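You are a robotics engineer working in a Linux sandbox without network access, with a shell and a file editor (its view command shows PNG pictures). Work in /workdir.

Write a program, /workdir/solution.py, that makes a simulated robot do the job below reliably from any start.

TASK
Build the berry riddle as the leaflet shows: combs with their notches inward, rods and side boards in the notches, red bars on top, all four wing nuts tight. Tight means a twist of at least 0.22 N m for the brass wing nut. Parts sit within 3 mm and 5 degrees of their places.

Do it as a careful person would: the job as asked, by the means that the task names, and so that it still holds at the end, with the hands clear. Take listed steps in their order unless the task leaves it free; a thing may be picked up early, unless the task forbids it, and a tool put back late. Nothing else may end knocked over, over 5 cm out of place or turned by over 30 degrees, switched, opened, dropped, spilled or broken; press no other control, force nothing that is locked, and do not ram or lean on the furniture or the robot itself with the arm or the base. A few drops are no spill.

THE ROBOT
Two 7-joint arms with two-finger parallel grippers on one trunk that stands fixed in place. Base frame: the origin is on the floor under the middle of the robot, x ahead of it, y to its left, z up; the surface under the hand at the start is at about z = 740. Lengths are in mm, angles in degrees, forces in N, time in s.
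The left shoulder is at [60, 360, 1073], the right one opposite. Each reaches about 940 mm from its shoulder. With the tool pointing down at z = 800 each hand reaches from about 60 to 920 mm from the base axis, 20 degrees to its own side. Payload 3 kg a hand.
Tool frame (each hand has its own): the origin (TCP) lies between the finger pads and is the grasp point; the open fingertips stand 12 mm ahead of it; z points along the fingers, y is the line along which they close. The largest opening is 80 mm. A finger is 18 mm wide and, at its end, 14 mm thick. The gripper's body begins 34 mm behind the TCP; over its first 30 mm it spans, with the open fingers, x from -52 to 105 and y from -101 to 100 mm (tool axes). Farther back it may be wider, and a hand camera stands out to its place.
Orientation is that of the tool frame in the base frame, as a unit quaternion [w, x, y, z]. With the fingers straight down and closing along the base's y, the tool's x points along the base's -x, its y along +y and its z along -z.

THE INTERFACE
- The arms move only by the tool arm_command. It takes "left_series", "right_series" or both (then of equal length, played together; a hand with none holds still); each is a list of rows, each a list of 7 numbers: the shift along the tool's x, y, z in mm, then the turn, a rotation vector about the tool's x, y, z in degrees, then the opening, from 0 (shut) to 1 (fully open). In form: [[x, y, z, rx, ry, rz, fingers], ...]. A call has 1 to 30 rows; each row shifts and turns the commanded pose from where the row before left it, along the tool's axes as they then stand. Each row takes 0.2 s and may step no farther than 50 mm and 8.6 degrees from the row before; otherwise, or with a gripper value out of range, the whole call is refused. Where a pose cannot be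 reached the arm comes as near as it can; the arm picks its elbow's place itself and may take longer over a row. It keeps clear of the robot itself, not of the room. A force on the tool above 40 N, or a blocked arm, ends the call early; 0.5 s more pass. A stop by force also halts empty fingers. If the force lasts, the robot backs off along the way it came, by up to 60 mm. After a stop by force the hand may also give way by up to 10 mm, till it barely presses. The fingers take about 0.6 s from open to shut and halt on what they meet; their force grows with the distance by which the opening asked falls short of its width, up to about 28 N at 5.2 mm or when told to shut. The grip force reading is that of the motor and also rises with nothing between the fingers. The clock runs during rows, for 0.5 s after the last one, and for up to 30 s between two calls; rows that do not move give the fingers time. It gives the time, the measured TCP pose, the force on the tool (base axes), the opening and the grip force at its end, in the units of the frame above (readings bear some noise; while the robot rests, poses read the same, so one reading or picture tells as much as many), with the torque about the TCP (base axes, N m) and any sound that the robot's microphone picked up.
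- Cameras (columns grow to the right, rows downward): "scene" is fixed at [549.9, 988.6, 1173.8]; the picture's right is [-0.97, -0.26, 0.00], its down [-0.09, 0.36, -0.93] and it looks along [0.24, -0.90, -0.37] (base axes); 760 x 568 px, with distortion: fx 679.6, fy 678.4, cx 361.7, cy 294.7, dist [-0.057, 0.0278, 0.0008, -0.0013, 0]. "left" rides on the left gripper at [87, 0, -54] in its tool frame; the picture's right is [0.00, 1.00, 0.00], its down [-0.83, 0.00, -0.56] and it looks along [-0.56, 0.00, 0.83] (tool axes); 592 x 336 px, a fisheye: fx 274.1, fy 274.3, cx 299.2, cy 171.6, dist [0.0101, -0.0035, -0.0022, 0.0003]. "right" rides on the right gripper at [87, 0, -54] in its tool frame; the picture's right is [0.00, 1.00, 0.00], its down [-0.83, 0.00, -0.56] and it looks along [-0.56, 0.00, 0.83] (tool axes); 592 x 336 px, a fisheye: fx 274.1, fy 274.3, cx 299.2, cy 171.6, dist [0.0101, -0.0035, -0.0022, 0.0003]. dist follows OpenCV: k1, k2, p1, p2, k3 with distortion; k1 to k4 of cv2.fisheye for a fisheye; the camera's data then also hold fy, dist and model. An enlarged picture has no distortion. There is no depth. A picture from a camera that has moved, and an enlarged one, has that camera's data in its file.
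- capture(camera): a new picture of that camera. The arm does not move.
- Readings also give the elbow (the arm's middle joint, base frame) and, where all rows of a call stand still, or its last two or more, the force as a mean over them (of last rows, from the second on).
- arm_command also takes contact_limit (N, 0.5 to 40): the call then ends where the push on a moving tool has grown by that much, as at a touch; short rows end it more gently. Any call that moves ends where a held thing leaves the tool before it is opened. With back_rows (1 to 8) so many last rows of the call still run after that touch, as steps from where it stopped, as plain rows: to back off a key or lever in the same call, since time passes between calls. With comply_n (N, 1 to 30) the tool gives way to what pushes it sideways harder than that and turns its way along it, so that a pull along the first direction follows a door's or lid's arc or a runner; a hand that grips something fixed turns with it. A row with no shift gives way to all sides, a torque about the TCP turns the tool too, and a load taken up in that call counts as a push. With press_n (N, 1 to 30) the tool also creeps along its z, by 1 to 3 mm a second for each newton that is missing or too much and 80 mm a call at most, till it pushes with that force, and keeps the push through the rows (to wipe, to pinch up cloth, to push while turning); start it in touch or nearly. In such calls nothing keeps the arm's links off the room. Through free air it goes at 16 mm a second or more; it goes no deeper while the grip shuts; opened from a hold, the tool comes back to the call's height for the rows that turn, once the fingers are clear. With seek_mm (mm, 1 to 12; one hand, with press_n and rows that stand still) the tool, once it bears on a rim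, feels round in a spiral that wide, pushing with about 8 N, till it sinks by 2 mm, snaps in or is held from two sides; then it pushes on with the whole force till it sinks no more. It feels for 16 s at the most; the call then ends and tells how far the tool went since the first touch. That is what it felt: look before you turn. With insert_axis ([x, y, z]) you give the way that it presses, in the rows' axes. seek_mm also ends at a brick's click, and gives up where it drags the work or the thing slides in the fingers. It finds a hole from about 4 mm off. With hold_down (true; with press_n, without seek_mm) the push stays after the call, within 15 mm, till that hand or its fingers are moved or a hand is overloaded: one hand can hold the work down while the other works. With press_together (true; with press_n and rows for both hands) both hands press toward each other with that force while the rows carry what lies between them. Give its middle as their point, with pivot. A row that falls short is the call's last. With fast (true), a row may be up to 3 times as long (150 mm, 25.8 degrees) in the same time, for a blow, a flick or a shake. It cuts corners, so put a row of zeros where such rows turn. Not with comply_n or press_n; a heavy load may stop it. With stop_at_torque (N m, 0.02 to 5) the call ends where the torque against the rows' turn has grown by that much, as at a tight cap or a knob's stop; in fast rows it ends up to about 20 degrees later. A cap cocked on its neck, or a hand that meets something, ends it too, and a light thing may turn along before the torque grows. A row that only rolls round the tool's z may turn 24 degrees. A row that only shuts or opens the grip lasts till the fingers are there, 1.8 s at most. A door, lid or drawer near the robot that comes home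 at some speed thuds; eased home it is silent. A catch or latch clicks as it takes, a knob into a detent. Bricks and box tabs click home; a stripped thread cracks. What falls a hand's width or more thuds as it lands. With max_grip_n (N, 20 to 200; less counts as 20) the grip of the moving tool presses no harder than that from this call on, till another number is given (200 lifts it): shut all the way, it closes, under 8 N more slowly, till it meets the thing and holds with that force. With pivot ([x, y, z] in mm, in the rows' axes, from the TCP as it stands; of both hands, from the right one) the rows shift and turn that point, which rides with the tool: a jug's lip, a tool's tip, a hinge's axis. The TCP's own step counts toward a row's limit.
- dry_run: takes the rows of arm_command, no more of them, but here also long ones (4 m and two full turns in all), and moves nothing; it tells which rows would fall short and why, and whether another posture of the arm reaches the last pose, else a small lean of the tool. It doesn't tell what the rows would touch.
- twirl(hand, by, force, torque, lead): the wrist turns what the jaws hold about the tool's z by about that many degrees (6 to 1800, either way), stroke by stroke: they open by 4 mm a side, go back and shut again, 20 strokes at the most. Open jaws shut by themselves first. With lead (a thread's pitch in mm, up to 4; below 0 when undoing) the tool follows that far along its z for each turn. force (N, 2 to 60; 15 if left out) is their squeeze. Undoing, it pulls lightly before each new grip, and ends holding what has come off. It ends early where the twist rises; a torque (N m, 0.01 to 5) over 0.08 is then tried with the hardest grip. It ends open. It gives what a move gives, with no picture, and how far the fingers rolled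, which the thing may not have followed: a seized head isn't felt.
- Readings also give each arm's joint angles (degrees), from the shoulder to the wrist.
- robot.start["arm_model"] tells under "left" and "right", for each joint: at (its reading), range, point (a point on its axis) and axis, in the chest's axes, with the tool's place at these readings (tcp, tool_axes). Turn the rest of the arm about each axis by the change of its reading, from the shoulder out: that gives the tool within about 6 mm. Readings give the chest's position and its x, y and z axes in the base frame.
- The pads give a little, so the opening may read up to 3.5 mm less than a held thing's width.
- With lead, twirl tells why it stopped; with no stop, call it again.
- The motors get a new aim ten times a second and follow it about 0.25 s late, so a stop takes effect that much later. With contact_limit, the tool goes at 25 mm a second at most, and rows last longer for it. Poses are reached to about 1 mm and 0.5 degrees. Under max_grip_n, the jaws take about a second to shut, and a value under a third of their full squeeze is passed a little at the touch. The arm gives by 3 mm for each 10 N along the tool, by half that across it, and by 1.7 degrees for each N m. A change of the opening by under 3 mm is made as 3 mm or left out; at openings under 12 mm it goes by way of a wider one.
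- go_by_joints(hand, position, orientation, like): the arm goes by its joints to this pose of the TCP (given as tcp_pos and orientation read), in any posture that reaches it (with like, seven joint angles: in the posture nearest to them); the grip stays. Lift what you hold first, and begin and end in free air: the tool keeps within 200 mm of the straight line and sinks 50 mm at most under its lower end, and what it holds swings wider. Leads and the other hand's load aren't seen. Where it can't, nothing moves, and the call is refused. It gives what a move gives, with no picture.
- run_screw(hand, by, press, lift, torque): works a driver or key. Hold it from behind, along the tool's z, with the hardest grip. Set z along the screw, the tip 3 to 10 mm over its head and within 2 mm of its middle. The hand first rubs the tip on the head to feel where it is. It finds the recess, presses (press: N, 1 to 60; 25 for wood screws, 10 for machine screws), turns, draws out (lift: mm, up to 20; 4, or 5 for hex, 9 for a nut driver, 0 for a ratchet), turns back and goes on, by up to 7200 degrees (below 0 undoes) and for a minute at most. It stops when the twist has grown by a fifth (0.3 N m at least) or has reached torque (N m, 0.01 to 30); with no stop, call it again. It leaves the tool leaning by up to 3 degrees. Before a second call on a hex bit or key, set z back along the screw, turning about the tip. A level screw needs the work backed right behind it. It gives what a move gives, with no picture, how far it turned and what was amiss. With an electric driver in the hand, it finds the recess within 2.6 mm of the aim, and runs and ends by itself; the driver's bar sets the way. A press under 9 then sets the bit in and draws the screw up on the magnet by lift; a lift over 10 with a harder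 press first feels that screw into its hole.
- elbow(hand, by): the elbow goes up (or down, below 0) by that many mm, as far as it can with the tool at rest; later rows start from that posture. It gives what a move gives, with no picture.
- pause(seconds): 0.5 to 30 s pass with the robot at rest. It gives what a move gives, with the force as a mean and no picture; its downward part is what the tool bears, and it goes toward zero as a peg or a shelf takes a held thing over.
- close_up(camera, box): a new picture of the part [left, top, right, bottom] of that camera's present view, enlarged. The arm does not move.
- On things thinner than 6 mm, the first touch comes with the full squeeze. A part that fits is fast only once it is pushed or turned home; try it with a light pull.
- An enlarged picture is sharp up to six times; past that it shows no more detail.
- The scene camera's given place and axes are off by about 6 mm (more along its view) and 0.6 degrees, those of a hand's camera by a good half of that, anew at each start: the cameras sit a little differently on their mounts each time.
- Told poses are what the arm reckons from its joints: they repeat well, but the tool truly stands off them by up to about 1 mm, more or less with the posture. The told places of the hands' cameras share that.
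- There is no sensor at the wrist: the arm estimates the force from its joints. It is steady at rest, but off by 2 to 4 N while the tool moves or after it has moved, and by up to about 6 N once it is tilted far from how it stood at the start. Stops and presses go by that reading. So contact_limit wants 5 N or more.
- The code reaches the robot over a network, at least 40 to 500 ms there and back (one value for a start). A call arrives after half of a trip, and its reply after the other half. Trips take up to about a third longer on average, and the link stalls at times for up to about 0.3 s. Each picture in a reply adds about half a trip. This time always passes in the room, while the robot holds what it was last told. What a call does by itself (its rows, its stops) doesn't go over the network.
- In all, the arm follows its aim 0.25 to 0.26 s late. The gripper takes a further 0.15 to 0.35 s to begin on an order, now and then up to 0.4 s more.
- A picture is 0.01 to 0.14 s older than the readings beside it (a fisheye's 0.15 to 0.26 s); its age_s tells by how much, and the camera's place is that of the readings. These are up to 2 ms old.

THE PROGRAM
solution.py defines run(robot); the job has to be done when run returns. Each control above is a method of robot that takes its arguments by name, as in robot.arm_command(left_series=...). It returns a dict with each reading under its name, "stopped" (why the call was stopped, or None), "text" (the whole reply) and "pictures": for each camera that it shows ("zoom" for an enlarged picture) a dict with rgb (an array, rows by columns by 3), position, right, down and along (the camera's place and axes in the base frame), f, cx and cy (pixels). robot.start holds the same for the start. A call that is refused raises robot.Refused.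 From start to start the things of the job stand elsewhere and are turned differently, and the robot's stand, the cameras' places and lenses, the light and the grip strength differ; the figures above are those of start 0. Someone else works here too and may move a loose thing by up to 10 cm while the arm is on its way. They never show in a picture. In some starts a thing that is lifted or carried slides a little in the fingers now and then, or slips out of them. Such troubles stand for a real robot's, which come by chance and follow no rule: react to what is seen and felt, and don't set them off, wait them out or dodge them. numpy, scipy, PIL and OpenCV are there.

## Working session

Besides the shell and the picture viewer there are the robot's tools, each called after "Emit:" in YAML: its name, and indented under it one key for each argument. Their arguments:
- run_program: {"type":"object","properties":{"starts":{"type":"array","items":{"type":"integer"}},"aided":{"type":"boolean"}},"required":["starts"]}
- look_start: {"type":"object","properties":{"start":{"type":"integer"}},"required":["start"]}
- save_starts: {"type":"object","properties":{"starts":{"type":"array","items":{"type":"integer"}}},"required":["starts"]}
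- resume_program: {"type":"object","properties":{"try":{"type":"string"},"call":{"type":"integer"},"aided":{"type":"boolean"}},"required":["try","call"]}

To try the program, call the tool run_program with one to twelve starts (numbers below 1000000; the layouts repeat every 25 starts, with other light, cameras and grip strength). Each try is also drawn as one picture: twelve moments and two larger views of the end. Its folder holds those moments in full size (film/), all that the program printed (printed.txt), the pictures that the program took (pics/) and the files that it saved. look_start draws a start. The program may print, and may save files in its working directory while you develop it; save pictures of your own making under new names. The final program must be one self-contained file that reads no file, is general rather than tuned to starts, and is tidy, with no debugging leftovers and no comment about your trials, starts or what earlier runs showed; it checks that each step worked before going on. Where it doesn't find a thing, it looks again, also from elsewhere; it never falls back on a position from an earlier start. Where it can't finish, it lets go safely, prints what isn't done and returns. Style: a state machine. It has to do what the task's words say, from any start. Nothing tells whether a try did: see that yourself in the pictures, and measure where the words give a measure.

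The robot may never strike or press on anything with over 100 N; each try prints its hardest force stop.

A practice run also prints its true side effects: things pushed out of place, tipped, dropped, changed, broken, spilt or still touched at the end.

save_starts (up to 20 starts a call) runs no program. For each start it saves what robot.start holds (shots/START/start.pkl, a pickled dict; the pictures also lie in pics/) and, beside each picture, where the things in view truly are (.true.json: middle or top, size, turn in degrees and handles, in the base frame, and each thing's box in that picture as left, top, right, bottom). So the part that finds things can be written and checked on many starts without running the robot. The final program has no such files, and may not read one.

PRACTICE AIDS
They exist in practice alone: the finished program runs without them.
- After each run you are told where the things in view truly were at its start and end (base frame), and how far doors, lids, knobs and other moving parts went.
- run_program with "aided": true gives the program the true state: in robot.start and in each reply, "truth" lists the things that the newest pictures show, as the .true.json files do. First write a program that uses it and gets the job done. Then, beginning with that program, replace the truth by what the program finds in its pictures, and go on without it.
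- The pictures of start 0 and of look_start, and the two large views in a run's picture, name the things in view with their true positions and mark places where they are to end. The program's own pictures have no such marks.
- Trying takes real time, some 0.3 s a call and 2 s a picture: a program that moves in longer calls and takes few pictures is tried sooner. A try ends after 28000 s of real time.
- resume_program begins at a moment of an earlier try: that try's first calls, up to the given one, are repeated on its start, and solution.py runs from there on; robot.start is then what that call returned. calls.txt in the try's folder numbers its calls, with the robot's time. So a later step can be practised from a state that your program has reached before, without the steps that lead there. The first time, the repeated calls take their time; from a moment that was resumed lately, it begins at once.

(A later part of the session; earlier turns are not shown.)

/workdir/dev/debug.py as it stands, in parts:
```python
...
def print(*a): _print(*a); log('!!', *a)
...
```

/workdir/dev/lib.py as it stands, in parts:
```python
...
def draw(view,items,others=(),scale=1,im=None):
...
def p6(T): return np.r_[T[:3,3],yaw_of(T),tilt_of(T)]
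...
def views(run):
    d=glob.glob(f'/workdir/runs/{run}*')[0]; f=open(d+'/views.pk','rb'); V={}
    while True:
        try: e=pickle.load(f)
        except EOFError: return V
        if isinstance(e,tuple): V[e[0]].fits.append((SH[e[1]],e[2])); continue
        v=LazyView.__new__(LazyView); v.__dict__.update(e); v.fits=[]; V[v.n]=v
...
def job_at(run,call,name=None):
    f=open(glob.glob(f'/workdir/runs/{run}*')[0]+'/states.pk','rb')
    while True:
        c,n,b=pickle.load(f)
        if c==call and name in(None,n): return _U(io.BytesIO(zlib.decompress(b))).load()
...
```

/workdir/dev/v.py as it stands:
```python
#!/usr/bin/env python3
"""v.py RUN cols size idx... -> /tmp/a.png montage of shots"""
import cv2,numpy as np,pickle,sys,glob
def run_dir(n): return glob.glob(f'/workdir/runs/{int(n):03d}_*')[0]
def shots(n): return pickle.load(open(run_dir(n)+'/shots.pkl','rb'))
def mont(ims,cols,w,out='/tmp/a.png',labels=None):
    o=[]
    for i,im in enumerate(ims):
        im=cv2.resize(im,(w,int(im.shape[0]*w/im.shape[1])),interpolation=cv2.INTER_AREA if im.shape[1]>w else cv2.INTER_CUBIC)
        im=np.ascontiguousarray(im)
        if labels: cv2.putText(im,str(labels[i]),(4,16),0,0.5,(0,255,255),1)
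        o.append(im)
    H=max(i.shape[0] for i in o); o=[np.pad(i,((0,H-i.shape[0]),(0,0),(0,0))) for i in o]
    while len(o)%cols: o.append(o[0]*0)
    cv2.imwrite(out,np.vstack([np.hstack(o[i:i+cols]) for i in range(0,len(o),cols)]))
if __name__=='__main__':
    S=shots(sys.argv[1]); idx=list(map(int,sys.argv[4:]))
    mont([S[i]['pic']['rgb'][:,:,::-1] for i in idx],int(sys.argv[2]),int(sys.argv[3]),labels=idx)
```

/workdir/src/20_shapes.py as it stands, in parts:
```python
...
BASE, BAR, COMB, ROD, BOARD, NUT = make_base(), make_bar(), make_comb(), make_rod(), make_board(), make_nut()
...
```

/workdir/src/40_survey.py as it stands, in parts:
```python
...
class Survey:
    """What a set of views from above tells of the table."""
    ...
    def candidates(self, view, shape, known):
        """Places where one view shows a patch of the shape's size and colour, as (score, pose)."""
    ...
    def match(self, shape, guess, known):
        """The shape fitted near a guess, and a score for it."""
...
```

Emit:
run_program:
  starts: [15,19,23,27,31,35,39,43]
  aided: true

```text
start 15: the program ran to its end; ended at 1433 s after 766 calls; force stops 0; side effects: none; picture: runs/026_start15/film.png
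truly, at the start (base frame, mm): riddle base middle [811.0, -24.0, 785.0], turned -92.0 degrees; birch rod middle [724.0, 467.0, 746.0], turned 14.0 degrees; birch rod middle [770.0, 388.0, 758.0], turned 0.0 degrees; birch rod middle [770.0, 347.0, 758.0], turned 0.0 degrees; birch rod middle [770.0, 304.0, 758.0], turned 0.0 degrees; birch rod middle [770.0, 263.0, 758.0], turned 0.0 degrees; birch rod middle [770.0, 222.0, 758.0], turned 0.0 degrees; birch rod middle [770.0, 183.0, 758.0], turned 0.0 degrees; notched comb middle [820.0, -185.0, 750.0], turned -90.0 degrees; side board middle [652.0, 1.0, 759.0], turned -89.0 degrees; clamp bar middle [815.0, -287.0, 753.0], turned -88.0 degrees; notched comb middle [809.0, -231.0, 750.0], turned 89.0 degrees; side board middle [680.0, -28.0, 759.0], turned -89.0 degrees; clamp bar middle [818.0, -383.0, 753.0], turned -64.0 degrees; brass wing nut middle [620.0, -158.0, 750.0], turned 18.0 degrees; brass wing nut middle [667.0, -275.0, 750.0], turned 5.0 degrees
truly, at the end (base frame, mm): riddle base middle [681.0, -1.0, 785.0], turned -91.0 degrees; birch rod middle [714.0, -2.0, 786.0], turned 89.0 degrees; birch rod middle [731.0, -2.0, 786.0], turned -91.0 degrees; birch rod middle [697.0, -1.0, 786.0], turned -91.0 degrees; birch rod middle [663.0, -1.0, 786.0], turned -91.0 degrees; birch rod middle [629.0, 0.0, 786.0], turned -91.0 degrees; birch rod middle [680.0, -1.0, 786.0], turned -91.0 degrees; birch rod middle [646.0, -1.0, 786.0], turned -91.0 degrees; notched comb middle [679.0, -120.0, 782.0], turned -91.0 degrees; side board middle [614.0, -1.0, 799.0], turned -91.0 degrees; clamp bar middle [678.0, -120.0, 805.0], turned -91.0 degrees; notched comb middle [681.0, 118.0, 782.0], turned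 89.0 degrees; side board middle [746.0, -1.0, 799.0], turned -91.0 degrees; clamp bar middle [682.0, 118.0, 805.0], turned -91.0 degrees; brass wing nut middle [765.0, 116.0, 828.0], turned -53.0 degrees; brass wing nut middle [596.0, -118.0, 828.0], turned -46.0 degrees
PICK: the fingers did not shut on the nut

start 19: the program ran to its end; ended at 1496 s after 769 calls; force stops 0; side effects: none; picture: runs/026_start19/film.png
truly, at the start (base frame, mm): riddle base middle [841.0, -4.0, 785.0], turned -85.0 degrees; birch rod middle [780.0, 480.0, 746.0], turned 0.0 degrees; birch rod middle [770.0, 388.0, 758.0], turned 0.0 degrees; birch rod middle [770.0, 347.0, 758.0], turned 0.0 degrees; birch rod middle [770.0, 304.0, 758.0], turned 0.0 degrees; birch rod middle [770.0, 263.0, 758.0], turned 0.0 degrees; birch rod middle [770.0, 222.0, 758.0], turned 0.0 degrees; birch rod middle [762.0, 182.0, 758.0], turned 0.0 degrees; notched comb middle [811.0, -193.0, 750.0], turned -85.0 degrees; side board middle [618.0, 16.0, 759.0], turned -85.0 degrees; clamp bar middle [816.0, -286.0, 753.0], turned -93.0 degrees; notched comb middle [820.0, -241.0, 750.0], turned 90.0 degrees; side board middle [668.0, -4.0, 759.0], turned -90.0 degrees; clamp bar middle [934.0, -359.0, 753.0], turned -98.0 degrees; brass wing nut middle [624.0, -220.0, 750.0], turned -35.0 degrees; brass wing nut middle [634.0, -278.0, 750.0], turned -3.0 degrees
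truly, at the end (base frame, mm): riddle base middle [681.0, 0.0, 785.0], turned -91.0 degrees; birch rod middle [732.0, -2.0, 786.0], turned -91.0 degrees; birch rod middle [681.0, -2.0, 786.0], turned 89.0 degrees; birch rod middle [647.0, 0.0, 786.0], turned -91.0 degrees; birch rod middle [698.0, -1.0, 786.0], turned -91.0 degrees; birch rod middle [664.0, -1.0, 786.0], turned -91.0 degrees; birch rod middle [715.0, -2.0, 786.0], turned 89.0 degrees; birch rod middle [630.0, -1.0, 786.0], turned -91.0 degrees; notched comb middle [679.0, -119.0, 782.0], turned -91.0 degrees; side board middle [615.0, -1.0, 799.0], turned -91.0 degrees; clamp bar middle [678.0, -119.0, 805.0], turned -91.0 degrees; notched comb middle [683.0, 118.0, 782.0], turned 89.0 degrees; side board middle [747.0, -2.0, 799.0], turned -91.0 degrees; clamp bar middle [682.0, 118.0, 805.0], turned -91.0 degrees; brass wing nut middle [765.0, 117.0, 828.0], turned 158.0 degrees; brass wing nut middle [596.0, -117.0, 828.0], turned -45.0 degrees
PICK: the part has slipped out of the left hand

start 23: the program ran to its end; ended at 1504 s after 770 calls; force stops 0; side effects: none; picture: runs/026_start23/film.png
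truly, at the start (base frame, mm): riddle base middle [801.0, -6.0, 785.0], turned -91.0 degrees; birch rod middle [784.0, 479.0, 746.0], turned -2.0 degrees; birch rod middle [770.0, 388.0, 758.0], turned 0.0 degrees; birch rod middle [770.0, 347.0, 758.0], turned 0.0 degrees; birch rod middle [770.0, 304.0, 758.0], turned 0.0 degrees; birch rod middle [770.0, 263.0, 758.0], turned 0.0 degrees; birch rod middle [770.0, 222.0, 758.0], turned 0.0 degrees; birch rod middle [770.0, 183.0, 758.0], turned 0.0 degrees; notched comb middle [811.0, -191.0, 750.0], turned -94.0 degrees; side board middle [651.0, -58.0, 759.0], turned -91.0 degrees; clamp bar middle [878.0, -301.0, 753.0], turned -94.0 degrees; notched comb middle [796.0, -245.0, 750.0], turned 91.0 degrees; side board middle [678.0, -22.0, 759.0], turned -90.0 degrees; clamp bar middle [863.0, -366.0, 753.0], turned -89.0 degrees; brass wing nut middle [646.0, -221.0, 750.0], turned -24.0 degrees; brass wing nut middle [722.0, -318.0, 750.0], turned -14.0 degrees
truly, at the end (base frame, mm): riddle base middle [681.0, -2.0, 785.0], turned -90.0 degrees; birch rod middle [731.0, -2.0, 786.0], turned -90.0 degrees; birch rod middle [697.0, -2.0, 786.0], turned -90.0 degrees; birch rod middle [663.0, -1.0, 786.0], turned -90.0 degrees; birch rod middle [630.0, -2.0, 786.0], turned -90.0 degrees; birch rod middle [715.0, -2.0, 786.0], turned -90.0 degrees; birch rod middle [681.0, -1.0, 786.0], turned 90.0 degrees; birch rod middle [647.0, -2.0, 786.0], turned -90.0 degrees; notched comb middle [680.0, -121.0, 782.0], turned -90.0 degrees; side board middle [747.0, -3.0, 799.0], turned -90.0 degrees; clamp bar middle [682.0, 117.0, 805.0], turned -90.0 degrees; notched comb middle [682.0, 117.0, 782.0], turned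 90.0 degrees; side board middle [615.0, -2.0, 799.0], turned -90.0 degrees; clamp bar middle [680.0, -121.0, 805.0], turned -90.0 degrees; brass wing nut middle [765.0, 116.0, 828.0], turned 115.0 degrees; brass wing nut middle [764.0, -120.0, 828.0], turned -62.0 degrees
PICK: a board has been moved

start 27: the program ran to its end; ended at 1454 s after 742 calls; force stops 0; side effects: none; picture: runs/026_start27/film.png
truly, at the start (base frame, mm): riddle base middle [854.0, -14.0, 785.0], turned -81.0 degrees; birch rod middle [770.0, 429.0, 758.0], turned 0.0 degrees; birch rod middle [770.0, 388.0, 758.0], turned 0.0 degrees; birch rod middle [770.0, 347.0, 758.0], turned 0.0 degrees; birch rod middle [770.0, 304.0, 758.0], turned 0.0 degrees; birch rod middle [770.0, 263.0, 758.0], turned 0.0 degrees; birch rod middle [770.0, 222.0, 758.0], turned 0.0 degrees; birch rod middle [770.0, 183.0, 758.0], turned 0.0 degrees; notched comb middle [811.0, -201.0, 750.0], turned -90.0 degrees; side board middle [635.0, -56.0, 759.0], turned -98.0 degrees; clamp bar middle [812.0, -296.0, 753.0], turned -89.0 degrees; notched comb middle [813.0, -244.0, 750.0], turned 92.0 degrees; side board middle [687.0, -2.0, 759.0], turned -87.0 degrees; clamp bar middle [855.0, -398.0, 753.0], turned -68.0 degrees; brass wing nut middle [667.0, -227.0, 750.0], turned -4.0 degrees; brass wing nut middle [659.0, -282.0, 750.0], turned -6.0 degrees
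truly, at the end (base frame, mm): riddle base middle [684.0, -2.0, 785.0], turned -90.0 degrees; birch rod middle [735.0, -2.0, 786.0], turned -90.0 degrees; birch rod middle [701.0, -2.0, 786.0], turned -90.0 degrees; birch rod middle [667.0, -2.0, 786.0], turned -90.0 degrees; birch rod middle [633.0, -1.0, 786.0], turned -90.0 degrees; birch rod middle [718.0, -2.0, 786.0], turned -90.0 degrees; birch rod middle [684.0, -2.0, 786.0], turned 90.0 degrees; birch rod middle [650.0, -2.0, 786.0], turned 90.0 degrees; notched comb middle [684.0, -121.0, 782.0], turned -90.0 degrees; side board middle [750.0, -3.0, 799.0], turned -90.0 degrees; clamp bar middle [682.0, -121.0, 805.0], turned -90.0 degrees; notched comb middle [684.0, 117.0, 782.0], turned 90.0 degrees; side board middle [618.0, -2.0, 799.0], turned -90.0 degrees; clamp bar middle [683.0, 116.0, 805.0], turned -90.0 degrees; brass wing nut middle [767.0, 115.0, 828.0], turned -55.0 degrees; brass wing nut middle [601.0, 116.0, 828.0], turned -13.0 degrees

start 31: the program ran to its end; ended at 1418 s after 772 calls; force stops 0; side effects: none; picture: runs/026_start31/film.png
truly, at the start (base frame, mm): riddle base middle [854.0, -8.0, 785.0], turned -91.0 degrees; birch rod middle [798.0, 481.0, 746.0], turned -5.0 degrees; birch rod middle [770.0, 388.0, 758.0], turned 0.0 degrees; birch rod middle [770.0, 347.0, 758.0], turned 0.0 degrees; birch rod middle [770.0, 304.0, 758.0], turned 0.0 degrees; birch rod middle [770.0, 263.0, 758.0], turned 0.0 degrees; birch rod middle [770.0, 222.0, 758.0], turned 0.0 degrees; birch rod middle [770.0, 183.0, 758.0], turned 0.0 degrees; notched comb middle [839.0, -194.0, 750.0], turned -90.0 degrees; side board middle [707.0, -60.0, 759.0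], turned -90.0 degrees; clamp bar middle [808.0, -306.0, 753.0], turned -95.0 degrees; notched comb middle [852.0, -245.0, 750.0], turned 91.0 degrees; side board middle [633.0, 19.0, 759.0], turned -86.0 degrees; clamp bar middle [889.0, -396.0, 753.0], turned -72.0 degrees; brass wing nut middle [642.0, -221.0, 750.0], turned 23.0 degrees; brass wing nut middle [705.0, -211.0, 750.0], turned 9.0 degrees
truly, at the end (base frame, mm): riddle base middle [683.0, -1.0, 785.0], turned -92.0 degrees; birch rod middle [733.0, -3.0, 786.0], turned -92.0 degrees; birch rod middle [699.0, -2.0, 786.0], turned -92.0 degrees; birch rod middle [665.0, -1.0, 786.0], turned -91.0 degrees; birch rod middle [631.0, 1.0, 786.0], turned -92.0 degrees; birch rod middle [716.0, -2.0, 786.0], turned -92.0 degrees; birch rod middle [682.0, -1.0, 786.0], turned -92.0 degrees; birch rod middle [649.0, 0.0, 786.0], turned -91.0 degrees; notched comb middle [679.0, -119.0, 782.0], turned -92.0 degrees; side board middle [748.0, -3.0, 799.0], turned -92.0 degrees; clamp bar middle [680.0, -120.0, 805.0], turned -92.0 degrees; notched comb middle [686.0, 118.0, 782.0], turned 88.0 degrees; side board middle [617.0, 0.0, 799.0], turned -92.0 degrees; clamp bar middle [687.0, 117.0, 805.0], turned -92.0 degrees; brass wing nut middle [763.0, -121.0, 828.0], turned -21.0 degrees; brass wing nut middle [770.0, 115.0, 828.0], turned -87.0 degrees
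PICK: the comb is not where it was

start 35: the program ran to its end; ended at 1417 s after 772 calls; force stops 0; side effects: none; picture: runs/026_start35/film.png
truly, at the start (base frame, mm): riddle base middle [806.0, -11.0, 785.0], turned -94.0 degrees; birch rod middle [891.0, 463.0, 746.0], turned -21.0 degrees; birch rod middle [770.0, 388.0, 758.0], turned 0.0 degrees; birch rod middle [770.0, 347.0, 758.0], turned 0.0 degrees; birch rod middle [770.0, 304.0, 758.0], turned 0.0 degrees; birch rod middle [770.0, 263.0, 758.0], turned 0.0 degrees; birch rod middle [770.0, 222.0, 758.0], turned 0.0 degrees; birch rod middle [770.0, 183.0, 758.0], turned 0.0 degrees; notched comb middle [844.0, -194.0, 750.0], turned -86.0 degrees; side board middle [624.0, 36.0, 759.0], turned -92.0 degrees; clamp bar middle [856.0, -291.0, 753.0], turned -91.0 degrees; notched comb middle [820.0, -241.0, 750.0], turned 90.0 degrees; side board middle [661.0, -37.0, 759.0], turned -86.0 degrees; clamp bar middle [839.0, -397.0, 753.0], turned -98.0 degrees; brass wing nut middle [620.0, -215.0, 750.0], turned -16.0 degrees; brass wing nut middle [708.0, -283.0, 750.0], turned 7.0 degrees
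truly, at the end (base frame, mm): riddle base middle [680.0, 0.0, 785.0], turned -91.0 degrees; birch rod middle [646.0, 0.0, 786.0], turned -91.0 degrees; birch rod middle [731.0, 0.0, 786.0], turned -91.0 degrees; birch rod middle [697.0, 0.0, 786.0], turned -91.0 degrees; birch rod middle [663.0, 0.0, 786.0], turned -91.0 degrees; birch rod middle [629.0, 1.0, 786.0], turned -91.0 degrees; birch rod middle [680.0, 0.0, 786.0], turned 89.0 degrees; birch rod middle [714.0, 0.0, 786.0], turned 89.0 degrees; notched comb middle [678.0, -118.0, 782.0], turned -91.0 degrees; side board middle [614.0, 1.0, 799.0], turned -91.0 degrees; clamp bar middle [680.0, 119.0, 805.0], turned -91.0 degrees; notched comb middle [681.0, 119.0, 782.0], turned 89.0 degrees; side board middle [746.0, 1.0, 799.0], turned -91.0 degrees; clamp bar middle [678.0, -119.0, 805.0], turned -91.0 degrees; brass wing nut middle [764.0, 118.0, 828.0], turned 147.0 degrees; brass wing nut middle [598.0, 119.0, 828.0], turned -8.0 degrees
PICK: the fingers did not shut on the rod

start 39: the program ran to its end; ended at 1400 s after 770 calls; force stops 0; side effects: none; picture: runs/026_start39/film.png
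truly, at the start (base frame, mm): riddle base middle [845.0, -7.0, 785.0], turned -100.0 degrees; birch rod middle [783.0, 467.0, 746.0], turned -5.0 degrees; birch rod middle [770.0, 388.0, 758.0], turned 0.0 degrees; birch rod middle [770.0, 347.0, 758.0], turned 0.0 degrees; birch rod middle [770.0, 304.0, 758.0], turned 0.0 degrees; birch rod middle [770.0, 263.0, 758.0], turned 0.0 degrees; birch rod middle [770.0, 222.0, 758.0], turned 0.0 degrees; birch rod middle [770.0, 183.0, 758.0], turned 0.0 degrees; notched comb middle [798.0, -190.0, 750.0], turned -85.0 degrees; side board middle [613.0, -56.0, 759.0], turned -88.0 degrees; clamp bar middle [815.0, -295.0, 753.0], turned -84.0 degrees; notched comb middle [820.0, -241.0, 750.0], turned 90.0 degrees; side board middle [667.0, -48.0, 759.0], turned -95.0 degrees; clamp bar middle [832.0, -380.0, 753.0], turned -72.0 degrees; brass wing nut middle [647.0, -218.0, 750.0], turned -10.0 degrees; brass wing nut middle [621.0, -279.0, 750.0], turned -12.0 degrees
truly, at the end (base frame, mm): riddle base middle [681.0, -1.0, 785.0], turned -91.0 degrees; birch rod middle [731.0, -1.0, 786.0], turned -91.0 degrees; birch rod middle [697.0, -1.0, 786.0], turned -91.0 degrees; birch rod middle [663.0, 0.0, 786.0], turned -91.0 degrees; birch rod middle [629.0, 0.0, 786.0], turned -91.0 degrees; birch rod middle [714.0, 0.0, 786.0], turned -90.0 degrees; birch rod middle [646.0, -1.0, 786.0], turned 89.0 degrees; birch rod middle [680.0, -1.0, 786.0], turned 90.0 degrees; notched comb middle [679.0, -120.0, 782.0], turned -91.0 degrees; side board middle [746.0, -1.0, 799.0], turned -90.0 degrees; clamp bar middle [679.0, -120.0, 805.0], turned -91.0 degrees; notched comb middle [681.0, 118.0, 782.0], turned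 89.0 degrees; side board middle [614.0, -1.0, 799.0], turned -90.0 degrees; clamp bar middle [681.0, 118.0, 805.0], turned -91.0 degrees; brass wing nut middle [765.0, 116.0, 828.0], turned -53.0 degrees; brass wing nut middle [762.0, -120.0, 828.0], turned -56.0 degrees

start 43: the program ran to its end; ended at 1492 s after 829 calls; force stops 1, the hardest at 40 N; side effects: none; picture: runs/026_start43/film.png
truly, at the start (base frame, mm): riddle base middle [849.0, 1.0, 785.0], turned -83.0 degrees; birch rod middle [802.0, 479.0, 746.0], turned 4.0 degrees; birch rod middle [770.0, 388.0, 758.0], turned 0.0 degrees; birch rod middle [770.0, 347.0, 758.0], turned 0.0 degrees; birch rod middle [770.0, 304.0, 758.0], turned 0.0 degrees; birch rod middle [770.0, 263.0, 758.0], turned 0.0 degrees; birch rod middle [785.0, 223.0, 758.0], turned 0.0 degrees; birch rod middle [770.0, 183.0, 758.0], turned 0.0 degrees; notched comb middle [796.0, -176.0, 750.0], turned -90.0 degrees; side board middle [620.0, 22.0, 759.0], turned -81.0 degrees; clamp bar middle [844.0, -312.0, 753.0], turned -90.0 degrees; notched comb middle [881.0, -262.0, 750.0], turned 84.0 degrees; side board middle [674.0, 20.0, 759.0], turned -93.0 degrees; clamp bar middle [827.0, -375.0, 753.0], turned -86.0 degrees; brass wing nut middle [730.0, -237.0, 750.0], turned -28.0 degrees; brass wing nut middle [643.0, -257.0, 750.0], turned -14.0 degrees
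truly, at the end (base frame, mm): riddle base middle [684.0, -2.0, 785.0], turned -90.0 degrees; birch rod middle [666.0, -2.0, 786.0], turned -91.0 degrees; birch rod middle [734.0, -4.0, 786.0], turned -91.0 degrees; birch rod middle [700.0, -3.0, 786.0], turned -91.0 degrees; birch rod middle [633.0, -3.0, 786.0], turned -91.0 degrees; birch rod middle [717.0, -3.0, 786.0], turned -91.0 degrees; birch rod middle [683.0, -2.0, 786.0], turned 89.0 degrees; birch rod middle [649.0, -2.0, 786.0], turned 89.0 degrees; notched comb middle [682.0, -121.0, 782.0], turned -90.0 degrees; side board middle [618.0, -3.0, 799.0], turned -91.0 degrees; clamp bar middle [684.0, 117.0, 805.0], turned -90.0 degrees; notched comb middle [684.0, 117.0, 782.0], turned 90.0 degrees; side board middle [749.0, -2.0, 799.0], turned -91.0 degrees; clamp bar middle [682.0, -121.0, 805.0], turned -90.0 degrees; brass wing nut middle [767.0, 116.0, 828.0], turned -23.0 degrees; brass wing nut middle [600.0, -119.0, 828.0], turned -57.0 degrees
PARK: the right hand was stopped: stopped in row 2 (right hand): the force on the tool passed its limit at 40 N (the readings are from after the stop); the commanded pose is now the measured one
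AIM: the bar is not seen in the fingers
```

```bash
cd /workdir; g(){ grep -B$3 -A$4 "$2" runs/026_start$1/log.txt | cut -c1-170; echo ---; }; g 43 "was stopped" 6 8; g 43 "not seen in" 8 4; g 15 "did not shut" 8 0; g 35 "did not shut" 8 0; g 19 slipped 3 0; grep -h "feel" runs/026_*/log.txt | cut -c1-100; grep -h "feel" runs/026_*/log.txt | head -1 | cut -c90-
```

```text
    fit v44 comb s0.68 n125 [-0.59 -0.14 -0.52  0.07  0.55 -0.11]
    stop c138 stopped in row 2 (right hand): the force on the tool changed by as much as was asked; the commanded pose now lies on the row's line, as far along as the too
    sink 15.4 [ -1.24  -0.22 -18.4    0.03   0.04   0.12] F [ 0.3 -0.2  0.2]
    fit v45 comb s0.60 n109 [-0.71  0.05 -0.71 -0.13  1.91  0.08]
    fit v45 comb s0.60 n109 [-0.76  0.03 -0.71 -0.15  1.95  0.08]
    stop c141 stopped in row 2 (right hand): the force on the tool passed its limit at 40 N (the readings are from after the stop); the commanded pose is now the measured
!! PARK: the right hand was stopped: stopped in row 2 (right hand): the force on the tool passed its limit at 40 N (the readings are from after the stop); the commanded p
RECOVER c141 t274 r278
PARK c142 t276 r279
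    fit v46 comb s0.82 n99 [ 0.92  0.26  0.61  0.09 -0.15  0.13]
    sink 45.4 [-0.46 -0.5  -0.89  0.1  -0.04 -0.38] F [ 0.4  0.1 -0.1]
RECOVER c148 t286 r287
CHECK c149 t288 r288
    fit v47 riddle s0.94 n818 [-0.18 -0.38 -0.07 -0.   -0.09  0.04]
    refine v47 riddle s0.94 n817 [ 0.05 -0.   -0.   -0.   -0.   -0.01]
---
APPROACH c433 t716 r613
    fit v141 riddle s0.80 n739 [-0.15 -0.17  0.23 -0.09 -0.11  0.01]
    refine v141 riddle s0.80 n739 [ 0.02  0.02  0.01 -0.   -0.   -0.05]
    refine v141 comb s0.86 n264 [ 0.05  0.17 -0.    0.    0.    0.14]
    refine v141 comb s0.86 n282 [ 0.01 -0.12  0.   -0.   -0.    0.03]
AIM c435 t720 r616
    fit v142 bar s0.29 n31 [-3.02 -0.02  0.13  0.09 -0.27 -0.  ]
    fit v142 bar s0.31 n34 [-5.49 -0.05  0.15  0.01 -0.29  0.  ]
!! AIM: the bar is not seen in the fingers
RECOVER c437 t723 r619
PARK c438 t725 r620
    fit v143 bar s0.28 n30 [-2.69 -0.07 -0.15 -0.02 -0.15 -0.02]
    fit v143 bar s0.46 n57 [-18.08  -0.06  -0.19  -0.03  -0.18  -0.02]
---
PICK c430 t741 r599 right nut at [ 610.4  -250.69  740.     13.35    0.  ] to [ 596.59 -118.77  818.05   29.56    0.  ] grasp [ 0.   0.  13.6] gap 28.5 short 0
    fit v138 nut s0.97 n92 [-0.27  0.17 -0.33  0.38 -0.13 -0.64]
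    refine v138 nut s0.94 n91 [-0.15 -0.1  -0.    0.   -0.    0.04]
    fit v139 nut s0.88 n123 [ 0.46 -0.14 -0.42  0.24 -0.12 -0.2 ]
    refine v139 nut s0.86 n121 [-0.35 -0.05 -0.    0.   -0.   -0.07]
    align [ 0.11  0.01 -0.06  0.1   0.13 -0.27] -> [ 0.11  0.01 -0.06  0.1   0.13 -0.27] 0
    sink 44.5 [-0.08 -0.16 -0.37  0.06  0.09 -0.23] F [ 0.3 -0.2  0. ]
    shut 16.5 -> 0.0
!! PICK: the fingers did not shut on the nut
---
CHOOSE c31 t65 r96
PICK c31 t65 r100 right rod at [662.6  -37.5  743.99  93.27   2.04] to [ 740. -448.  746.    0.    0.] grasp [-30.    0.    8.2] gap 18 short 0
    fit v15 rod s0.88 n290 [-0.62  2.19 -0.73  0.   -6.69  0.41]
    fit v16 rod s0.89 n189 [ 0.24 -0.88  3.94 -0.    3.52  0.01]
    refine v16 rod s0.89 n192 [-0.   -0.05 -0.    0.   -0.   -0.04]
    align [-0.45  0.35 -0.17  0.24  0.09 -0.08] -> [-0.45  0.35 -0.17  0.24  0.09 -0.08] 0
    sink 44.0 [-0.74  0.13 -0.63  0.23  0.09 -0.06] F [ 0.9 -0.1 -0.7]
    shut 12.0 -> 7.7
!! PICK: the fingers did not shut on the rod
---
    sink 31.6 [-0.17 -0.36  0.37  0.   -0.05  0.12] F [ 0.1 -0.8  0.6]
    shut 12.0 -> 10.7
    stop c178 stopped in row 3 (left hand): the held thing left the tool; the commanded pose is now the measured one
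!! PICK: the part has slipped out of the left hand
---
    feel [ 0.59 -0.3   5.6   0.09 -0.21 -0.  ] [ 1.8 -0.5  1.3] t993 time: 993.3 left_tcp_pos: [430.
    feel [-4.76  2.36  7.85 -0.89  0.32  0.28] [-0.2 -2.5 -1.9] t1371 time: 1371.3 left_tcp_pos: [76
    feel [ 2.24 -0.97  5.5  -0.1  -0.5   0.  ] [-3.7 -4.5  3.6] t782 time: 782.0 left_tcp_pos: [430.
    feel [4.12 2.6  5.28 0.23 0.22 0.78] [-1.9  2.1  2. ] t1297 time: 1296.8 left_tcp_pos: [764.9, 1
    feel [ 2.33 -1.39  6.05  0.36 -0.03  0.11] [1.1 1.9 0.5] t935 time: 934.9 left_tcp_pos: [429.9, 
    feel [ 1.22  0.56  5.58  0.12 -0.11 -0.02] [-1.6 -2.2 -1.8] t1297 time: 1296.8 left_tcp_pos: [76
_pos: [430.3, 430.1, 1060.0] left_orientation: [0.0, -0.001, 1.0, -0.001] left_wrist_force: [-1.2, -0.7, -1.1] left_mean force: [-1.06, -1.45, -1.2] left_wrist_torque: [0.02, -0.07, -0.12] left_finger_gap: 16.4 left_gripper_force: 0.1 left_joint angles: [-54.6, -38.9, 40.3, 148.5
```

```bash
cd /workdir && grep -A12 "^PICK c12[0-9]" runs/026_start43/log.txt | cut -c1-190 | head -16; grep found runs/026_start35/log.txt | sed -n 3p; cat > /tmp/t.py <<'E'
from lib import *
V=views('026_start43'); W=views('026_start35')
mont([draw(v,v.fits[-1:]) for v in (V[43],V[45],V[142],V[143],W[11],W[13])],3,520)
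J=job_at('026_start35',31,'CHOOSE'); B=J.bench
vs=[W[k] for k in (11,12,13,14)]
for v in vs: v.corrections=J.arms[0].corrections
S=Survey(vs); known=[p for p in B.parts if p.shape not in (ROD,BOARD,NUT)]
for sh in (BOARD,ROD):
    for sc,g in sorted([pl for v in vs for pl in S.candidates(v,sh,known)],key=lambda p:-p[0]):
        if abs(g[1,3])<100: s,p=S.match(sh,g,known); print(sh.name,round(sc,2),p6(g),round(s,2),p6(p))
E
./py /tmp/t.py
```

```text
PICK c120 t247 r254 right comb at [ 796.2  -175.12  739.97   -0.52    0.  ] to [ 880. -256.  740.    0.    0.] grasp [-76.    0.   20.5] gap 36 short 0
    fit v40 comb s0.98 n431 [ 1.02 -0.68 -1.22 -0.01 -0.33  0.13]
    refine v40 comb s0.99 n434 [-0.97 -0.   -0.01 -0.    0.   -0.  ]
    fit v41 comb s0.85 n205 [ 0.81  0.03 -0.45  0.02 -0.38  0.01]
    refine v41 comb s0.71 n171 [-0.87 -0.09  0.    0.   -0.   -0.05]
    align [ 0.11 -0.23 -0.68  0.25 -0.08  0.08] -> [ 0.11 -0.23 -0.68  0.25 -0.08  0.08] 0
    sink 39.2 [ 0.13 -0.13 -0.65  0.25 -0.08  0.03] F [0.4 0.2 0.3]
    shut 24.0 -> 23.8
    fit v42 comb s0.61 n109 [0.5  0.12 0.06 0.25 0.02 0.13]
PARK c130 t262 r265
    fit v43 comb s0.83 n98 [-0.08  0.27  0.74 -0.05 -0.43  0.17]
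    stop c134 stopped in row 8 (right hand): the force on the tool changed by as much as was asked; the commanded pose now lies on the row's line, as far along as the tool got
    sink 45.4 [  0.13   0.04 -19.68  -0.07  -0.09  -0.1 ] F [ 0.5 -0.4 -0.1]
    found bar 838 -396 740 y172 t0; bar 855 -289 740 y-1 t0; comb 819 -240 740 y180 t0; comb 843 -193 740 y5 t0; rod 892 463 746 y159 t0; rod 770 304 758 y-0 t0; rod 770 347 758 y-0 t0; rod 770 388 758 y180 t0; rod 770 263 758 y-0 t0; rod 663 -37 744 y93 t2; rod 770 222 758 y-0 t0; board 623 35 740 y88 t0; board 624 75 740 y88 t0; nut 664 -392 740 y154 t0; nut 667 -321 740 y12 t0; nut 707 -282 740 y6 t0; nut 619 -214 740 y164 t0
board 1.0 [659.85 -46.23 740.    92.5    0.  ] 0.82 [660.05 -36.41 740.    93.65   0.  ]
board 0.99 [660.97 -40.32 740.    92.5    0.  ] 0.82 [660.05 -36.41 740.    93.65   0.  ]
board 0.98 [623.91  31.66 740.    87.5    0.  ] 0.79 [623.28  35.47 740.    88.34   0.  ]
board 0.97 [660.2  -34.42 740.    95.     0.  ] 0.82 [660.05 -36.41 740.    93.65   0.  ]
board 0.95 [623.37  20.01 740.    87.5    0.  ] 0.79 [623.28  35.47 740.    88.34   0.  ]
board 0.95 [660.68 -40.02 740.    95.     0.  ] 0.82 [660.05 -36.41 740.    93.65   0.  ]
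board 0.92 [625.  47. 740.  90.   0.] 0.79 [623.28  35.47 740.    88.34   0.  ]
board 0.91 [624.28  38.06 740.    90.     0.  ] 0.79 [623.28  35.47 740.    88.34   0.  ]
board 0.84 [660.28 -47.94 740.    90.     0.  ] 0.82 [660.05 -36.41 740.    93.65   0.  ]
board 0.81 [661. -41. 740.  90.   0.] 0.82 [660.05 -36.41 740.    93.65   0.  ]
board 0.78 [669.63 -63.51 740.    87.5    0.  ] 0.32 [660.53 -68.74 740.    91.98   0.  ]
board 0.78 [666. -64. 740.  90.   0.] 0.59 [662.31 -71.33 740.    93.7    0.  ]
board 0.77 [660.39 -64.3  740.    92.5    0.  ] 0.67 [660.93 -49.97 740.    93.68   0.  ]
board 0.77 [656.77 -64.32 740.    95.     0.  ] 0.67 [660.92 -49.93 740.    93.68   0.  ]
board 0.76 [671.31 -62.57 740.    85.     0.  ] 0.23 [664.16 -75.19 740.    89.38   0.  ]
board 0.74 [660.64 -32.51 740.    97.5    0.  ] 0.82 [660.05 -36.41 740.    93.65   0.  ]
board 0.73 [653.1  -64.06 740.    97.5    0.  ] 0.7 [660.45 -42.6  740.    93.67   0.  ]
board 0.72 [624.39  30.04 740.    85.     0.  ] 0.79 [623.28  35.47 740.    88.34   0.  ]
board 0.71 [675.07 -61.45 740.    82.5    0.  ] 0.19 [666.11 -50.71 740.    88.74   0.  ]
board 0.68 [660.04 -23.97 740.    97.5    0.  ] 0.82 [660.05 -36.41 740.    93.65   0.  ]
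board 0.65 [651.34 -63.18 740.   100.     0.  ] 0.58 [660.92 -50.92 740.    93.75   0.  ]
board 0.65 [678.94 -60.06 740.    80.     0.  ] 0.04 [694.79 -55.84 740.    74.99   0.  ]
board 0.64 [665.63 -81.74 740.    97.5    0.  ] 0.57 [662.68 -76.96 740.    93.7    0.  ]
board 0.63 [625.16  46.2  740.    92.5    0.  ] 0.79 [623.28  35.47 740.    88.34   0.  ]
board 0.63 [623.61  36.13 740.    85.     0.  ] 0.79 [623.28  35.47 740.    88.34   0.  ]
board 0.62 [625.28  78.15 740.    85.     0.  ] 0.58 [624.36  75.25 740.    88.44   0.  ]
board 0.59 [647.48 -62.31 740.   102.5    0.  ] 0.14 [645.63 -38.36 740.   101.87   0.  ]
board 0.59 [622.74  24.22 740.    92.5    0.  ] 0.79 [623.28  35.47 740.    88.34   0.  ]
board 0.58 [681.   -57.98 740.    77.5    0.  ] 0.07 [692.88 -55.37 740.    72.7    0.  ]
board 0.57 [630.57  65.46 740.    92.5    0.  ] 0.6 [624.21  69.61 740.    88.42   0.  ]
board 0.57 [626.51  69.7  740.    90.     0.  ] 0.6 [624.21  69.61 740.    88.42   0.  ]
board 0.57 [626.51  71.7  740.    90.     0.  ] 0.6 [624.21  69.61 740.    88.42   0.  ]
board 0.55 [622.63  73.66 740.    87.5    0.  ] 0.58 [624.36  75.26 740.    88.43   0.  ]
board 0.53 [685.2 -56.  740.   75.    0. ] 0.04 [695.8  -56.96 740.    74.33   0.  ]
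board 0.52 [643.48 -61.17 740.   105.     0.  ] 0.11 [642.92 -39.41 740.   104.11   0.  ]
board 0.52 [618.9   77.36 740.    85.     0.  ] 0.58 [624.36  75.25 740.    88.44   0.  ]
board 0.51 [660.53 -91.72 740.    87.5    0.  ] 0.59 [662.47 -73.72 740.    93.7    0.  ]
board 0.51 [658.46 -47.58 740.    87.5    0.  ] 0.68 [660.97 -50.62 740.    93.69   0.  ]
board 0.51 [658.54 -45.59 740.    87.5    0.  ] 0.65 [661.5  -58.71 740.    93.69   0.  ]
board 0.51 [658.63 -43.59 740.    87.5    0.  ] 0.69 [660.96 -50.46 740.    93.68   0.  ]
board 0.51 [658.72 -41.59 740.    87.5    0.  ] 0.44 [662.2  -36.53 740.    92.27   0.  ]
board 0.51 [658.81 -39.59 740.    87.5    0.  ] 0.43 [662.24 -36.53 740.    92.25   0.  ]
board 0.51 [658.89 -37.59 740.    87.5    0.  ] 0.5 [661.29 -36.46 740.    92.8    0.  ]
board 0.51 [658.98 -35.6  740.    87.5    0.  ] 0.46 [661.73 -36.43 740.    92.55   0.  ]
board 0.51 [659.07 -33.6  740.    87.5    0.  ] 0.73 [660.41 -42.03 740.    93.66   0.  ]
board 0.51 [632.84  60.8  740.    95.     0.  ] 0.25 [628.02  50.45 740.    91.16   0.  ]
board 0.49 [661.51 -24.04 740.    87.5    0.  ] 0.77 [659.87 -33.41 740.    93.67   0.  ]
board 0.47 [637.35  55.99 740.    97.5    0.  ] 0.2 [645.58  37.07 740.   100.4    0.  ]
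board 0.47 [689.62 -53.78 740.    72.5    0.  ] 0.07 [696.1  -41.64 740.    72.89   0.  ]
board 0.47 [617.27  80.53 740.    82.5    0.  ] 0.68 [624.92  86.19 740.    88.37   0.  ]
board 0.46 [643.02 -64.92 740.   107.5    0.  ] 0.09 [644.2  -49.43 740.   105.39   0.  ]
board 0.46 [642.42 -63.01 740.   107.5    0.  ] 0.08 [650.92 -75.71 740.   105.58   0.  ]
board 0.46 [641.82 -61.1  740.   107.5    0.  ] 0.11 [640.96 -39.65 740.   104.51   0.  ]
board 0.46 [641.22 -59.2  740.   107.5    0.  ] 0.1 [642.01 -39.61 740.   104.49   0.  ]
board 0.42 [624.95  32.14 740.    82.5    0.  ] 0.22 [619.51  28.54 740.    85.86   0.  ]
board 0.42 [640.76 -62.46 740.   110.     0.  ] 0.06 [637.8  -51.85 740.   109.39   0.  ]
board 0.42 [640.07 -60.58 740.   110.     0.  ] 0.06 [635.67 -41.56 740.   108.69   0.  ]
board 0.42 [639.39 -58.7  740.   110.     0.  ] 0.07 [636.89 -41.49 740.   107.78   0.  ]
board 0.42 [638.71 -56.82 740.   110.     0.  ] 0.07 [636.06 -41.21 740.   107.4    0.  ]
board 0.41 [694.26 -51.35 740.    70.     0.  ] 0.07 [696.97 -45.56 740.    72.23   0.  ]
board 0.41 [613.73  83.59 740.    80.     0.  ] 0.12 [623.79  93.39 740.    84.81   0.  ]
board 0.41 [642.14  50.94 740.   100.     0.  ] 0.2 [645.67  37.02 740.   100.44   0.  ]
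board 0.4 [645.97  52.   740.   102.5    0.  ] 0.21 [645.7   37.01 740.   100.44   0.  ]
board 0.4 [571.01  57.99 740.    87.5    0.  ] 0.0 [570.59  55.94 740.    89.65   0.  ]
rod 0.99 [662.07 -39.17 752.    92.5    0.  ] 0.88 [662.58 -37.41 744.05  93.26   2.02]
rod 0.98 [661.96 -35.31 752.    95.     0.  ] 0.88 [662.63 -37.39 743.67  93.26   2.18]
rod 0.98 [623.83  37.61 752.    87.5    0.  ] 0.73 [624.63  35.65 746.    88.38   0.  ]
rod 0.97 [660.49 -34.41 752.    95.     0.  ] 0.88 [662.6  -37.38 743.88  93.26   2.12]
rod 0.97 [660.63 -38.64 752.    92.5    0.  ] 0.88 [662.59 -37.37 743.97  93.26   2.1 ]
rod 0.96 [622.99  36.98 752.    87.5    0.  ] 0.73 [624.63  35.56 746.    88.38   0.  ]
rod 0.93 [624.72  39.82 752.    90.     0.  ] 0.73 [624.63  35.57 746.    88.38   0.  ]
rod 0.89 [623.  38. 752.  90.   0.] 0.73 [624.63  35.67 746.    88.38   0.  ]
rod 0.74 [661. -38. 752.  90.   0.] 0.87 [662.74 -36.21 742.08  93.23   2.27]
rod 0.72 [670.92 -61.85 752.    87.5    0.  ] 0.36 [664.81 -65.56 751.1   91.93   1.3 ]
rod 0.72 [671.01 -59.85 752.    87.5    0.  ] 0.78 [663.72 -59.55 746.    93.5    0.  ]
rod 0.72 [671.1  -57.86 752.    87.5    0.  ] 0.57 [664.44 -59.8  745.22  92.56   1.8 ]
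rod 0.72 [671.18 -55.86 752.    87.5    0.  ] 0.78 [663.72 -59.54 746.    93.49   0.  ]
rod 0.71 [672.52 -60.82 752.    85.     0.  ] 0.22 [667.92 -61.43 750.64  89.51   0.73]
rod 0.71 [672.7  -58.83 752.    85.     0.  ] 0.21 [667.22 -58.32 751.44  89.5    0.58]
rod 0.71 [672.87 -56.83 752.    85.     0.  ] 0.2 [667.36 -57.88 751.51  89.37   0.61]
rod 0.71 [673.04 -54.84 752.    85.     0.  ] 0.21 [668.24 -41.34 753.3   89.     1.1 ]
rod 0.71 [667.38 -64.43 752.    90.     0.  ] 0.76 [664.8  -66.51 740.59  93.37   1.21]
rod 0.71 [667.38 -62.43 752.    90.     0.  ] 0.76 [664.74 -66.36 740.97  93.41   0.9 ]
rod 0.71 [667.38 -60.43 752.    90.     0.  ] 0.78 [664.38 -60.72 741.05  93.4    1.  ]
rod 0.71 [667.38 -58.43 752.    90.     0.  ] 0.78 [664.37 -60.28 740.96  93.41   0.88]
rod 0.71 [667.38 -56.43 752.    90.     0.  ] 0.78 [664.38 -60.67 741.03  93.4    0.94]
rod 0.7 [663.95 -64.72 752.    92.5    0.  ] 0.78 [664.38 -61.21 741.37  93.44   0.52]
rod 0.7 [663.86 -62.72 752.    92.5    0.  ] 0.78 [664.42 -60.79 740.79  93.41   0.94]
rod 0.7 [663.77 -60.73 752.    92.5    0.  ] 0.78 [664.4  -60.66 740.89  93.43   0.81]
rod 0.7 [663.68 -58.73 752.    92.5    0.  ] 0.78 [664.42 -60.68 740.8   93.44   0.83]
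rod 0.7 [663.6  -56.73 752.    92.5    0.  ] 0.78 [664.41 -60.68 740.87  93.39   1.04]
rod 0.69 [662.72 -40.18 752.    90.     0.  ] 0.87 [662.6  -37.36 743.93  93.25   2.12]
rod 0.68 [662.72 -66.18 752.    90.     0.  ] 0.77 [664.39 -60.86 740.98  93.38   1.14]
rod 0.67 [660.5  -64.73 752.    95.     0.  ] 0.75 [664.71 -65.62 740.91  93.44   0.7 ]
rod 0.67 [660.32 -62.74 752.    95.     0.  ] 0.78 [664.32 -60.46 741.41  93.47   0.36]
rod 0.67 [660.15 -60.74 752.    95.     0.  ] 0.78 [664.32 -60.45 741.43  93.46   0.42]
rod 0.67 [659.98 -58.75 752.    95.     0.  ] 0.88 [662.6  -37.46 743.97  93.27   2.03]
rod 0.67 [659.8  -56.76 752.    95.     0.  ] 0.78 [664.38 -60.66 741.06  93.42   0.8 ]
rod 0.67 [661.03 -35.47 752.    97.5    0.  ] 0.86 [662.76 -32.89 740.22  93.47   0.51]
rod 0.67 [624.56  37.11 752.    85.     0.  ] 0.73 [624.63  35.66 746.    88.38   0.  ]
rod 0.67 [676.46 -57.62 752.    82.5    0.  ] 0.12 [671.69 -57.32 751.39  86.35   0.59]
rod 0.67 [676.73 -55.63 752.    82.5    0.  ] 0.17 [670.34 -42.52 754.34  87.52   1.31]
rod 0.67 [676.99 -53.65 752.    82.5    0.  ] 0.22 [667.36 -42.73 758.    89.27   0.  ]
rod 0.63 [661.81 -40.43 752.    97.5    0.  ] 0.88 [662.6  -37.37 743.87  93.27   2.12]
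rod 0.62 [656.75 -62.47 752.    97.5    0.  ] 0.22 [660.16 -63.07 746.    96.34   0.  ]
rod 0.62 [656.49 -60.49 752.    97.5    0.  ] 0.78 [664.35 -60.56 741.24  93.45   0.61]
rod 0.62 [656.22 -58.5  752.    97.5    0.  ] 0.79 [664.17 -56.66 740.75  93.45   0.6 ]
rod 0.62 [655.96 -56.52 752.    97.5    0.  ] 0.78 [664.39 -60.58 740.96  93.43   0.71]
rod 0.59 [626.61  81.99 752.    85.     0.  ] 0.54 [625.2   74.46 768.23  88.42   2.9 ]
rod 0.59 [624.25  32.   752.    85.     0.  ] 0.69 [624.33  34.76 758.    88.41   0.  ]
rod 0.59 [680.7  -54.17 752.    80.     0.  ] 0.1 [675.59 -42.25 753.5   84.7    1.04]
rod 0.59 [681.04 -52.2  752.    80.     0.  ] 0.1 [675.35 -41.67 752.66  85.     0.95]
rod 0.57 [631.42  50.08 752.    92.5    0.  ] 0.73 [624.63  35.67 746.    88.38   0.  ]
rod 0.56 [627.  55. 752.  90.   0.] 0.65 [624.68  47.29 758.    88.42   0.  ]
rod 0.56 [627.  57. 752.  90.   0.] 0.65 [624.68  47.36 758.    88.42   0.  ]
rod 0.56 [627.  59. 752.  90.   0.] 0.63 [624.72  49.29 758.    88.42   0.  ]
rod 0.56 [627.  61. 752.  90.   0.] 0.64 [624.72  49.07 758.    88.42   0.  ]
rod 0.55 [653.09 -61.93 752.   100.     0.  ] 0.22 [659.5  -56.94 746.    96.37   0.  ]
rod 0.55 [652.75 -59.96 752.   100.     0.  ] 0.22 [659.58 -61.53 749.9   96.53   0.89]
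rod 0.55 [652.4  -57.99 752.   100.     0.  ] 0.22 [659.6  -61.49 749.71  96.5    1.15]
rod 0.55 [652.05 -56.02 752.   100.     0.  ] 0.22 [658.77 -53.48 749.42  96.52   1.09]
rod 0.54 [625.26  37.89 752.    92.5    0.  ] 0.73 [624.62  35.53 746.    88.38   0.  ]
rod 0.54 [625.17  39.89 752.    92.5    0.  ] 0.71 [624.42  35.01 753.91  88.41   0.38]
rod 0.54 [624.99  89.93 752.    92.5    0.  ] 0.52 [626.06  91.93 752.37  88.47   0.36]
rod 0.54 [636.08  44.92 752.    95.     0.  ] 0.73 [624.63  35.59 746.    88.38   0.  ]
rod 0.54 [622.79  59.67 752.    87.5    0.  ] 0.62 [624.75  53.22 761.68  88.41   1.35]
rod 0.54 [622.88  61.67 752.    87.5    0.  ] 0.65 [624.72  48.85 758.    88.42   0.  ]
rod 0.54 [622.96  63.67 752.    87.5    0.  ] 0.58 [625.03  65.33 764.45  88.43   2.07]
rod 0.54 [623.05  65.67 752.    87.5    0.  ] 0.63 [624.81  55.1  761.35  88.42   1.01]
rod 0.54 [623.14  67.67 752.    87.5    0.  ] 0.65 [624.67  47.18 758.    88.42   0.  ]
rod 0.54 [623.22  69.66 752.    87.5    0.  ] 0.65 [624.68  47.52 758.    88.42   0.  ]
rod 0.53 [625.    -2.16 752.    92.5    0.  ] 0.62 [623.85   7.59 746.    88.36   0.  ]
rod 0.51 [618.76  64.09 752.    85.     0.  ] 0.67 [624.56  43.4  758.    88.42   0.  ]
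rod 0.51 [618.93  66.08 752.    85.     0.  ] 0.67 [624.47  40.25 758.    88.42   0.  ]
rod 0.51 [619.1   68.08 752.    85.     0.  ] 0.56 [624.81  59.76 766.58  88.43   2.58]
rod 0.51 [619.28  70.07 752.    85.     0.  ] 0.57 [625.11  68.12 764.63  88.42   2.  ]
rod 0.51 [619.45  72.06 752.    85.     0.  ] 0.64 [624.83  52.59 758.    88.43   0.  ]
rod 0.51 [682.86 -52.02 752.    77.5    0.  ] 0.06 [687.93 -53.58 763.66  74.91   0.01]
rod 0.51 [683.29 -50.07 752.    77.5    0.  ] 0.08 [693.01 -38.27 752.19  76.36   0.5 ]
rod 0.49 [625.18 -52.2  752.    92.5    0.  ] 0.39 [621.47 -57.38 765.85  88.33   2.37]
rod 0.47 [658.72  71.82 752.    90.     0.  ] 0.39 [655.92  67.3  746.    93.62   0.  ]
rod 0.46 [639.03  39.27 752.    97.5    0.  ] 0.17 [645.41  35.85 758.   100.07   0.  ]
rod 0.46 [616.85  67.99 752.    82.5    0.  ] 0.5 [625.57  80.6  759.03  88.29   2.15]
rod 0.46 [617.12  69.97 752.    82.5    0.  ] 0.59 [625.25  68.11 758.    88.45   0.  ]
rod 0.46 [617.38  71.95 752.    82.5    0.  ] 0.6 [625.3   72.11 761.87  88.4    1.56]
rod 0.46 [617.64  73.94 752.    82.5    0.  ] 0.59 [625.25  67.99 758.    88.45   0.  ]
rod 0.46 [649.34 -61.12 752.   102.5    0.  ] 0.08 [650.34 -66.29 753.47 102.25   0.61]
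rod 0.46 [648.9  -59.17 752.   102.5    0.  ] 0.08 [650.23 -64.28 754.48 102.07   2.15]
rod 0.46 [648.47 -57.21 752.   102.5    0.  ] 0.09 [652.07 -63.32 759.65 103.12   2.22]
rod 0.46 [648.04 -55.26 752.   102.5    0.  ] 0.09 [652.67 -64.19 761.75 103.28   1.24]
rod 0.42 [686.65 -51.91 752.    75.     0.  ] 0.07 [692.65 -46.59 758.    74.98   0.  ]
rod 0.42 [687.17 -49.98 752.    75.     0.  ] 0.08 [696.12 -39.11 753.9   74.63   0.57]
rod 0.42 [687.69 -48.04 752.    75.     0.  ] 0.07 [697.1  -38.83 754.43  75.2    0.73]
rod 0.4 [613.08  71.79 752.    80.     0.  ] 0.32 [625.13  75.6  746.    87.66   0.  ]
rod 0.4 [613.42  73.76 752.    80.     0.  ] 0.14 [621.58  73.58 749.8   84.54   0.63]
rod 0.4 [613.77  75.73 752.    80.     0.  ] 0.14 [621.76  74.52 750.88  84.54   0.49]
rod 0.4 [615.7  -79.44 752.    82.5    0.  ] 0.33 [621.3  -69.66 758.    88.28   0.  ]
```

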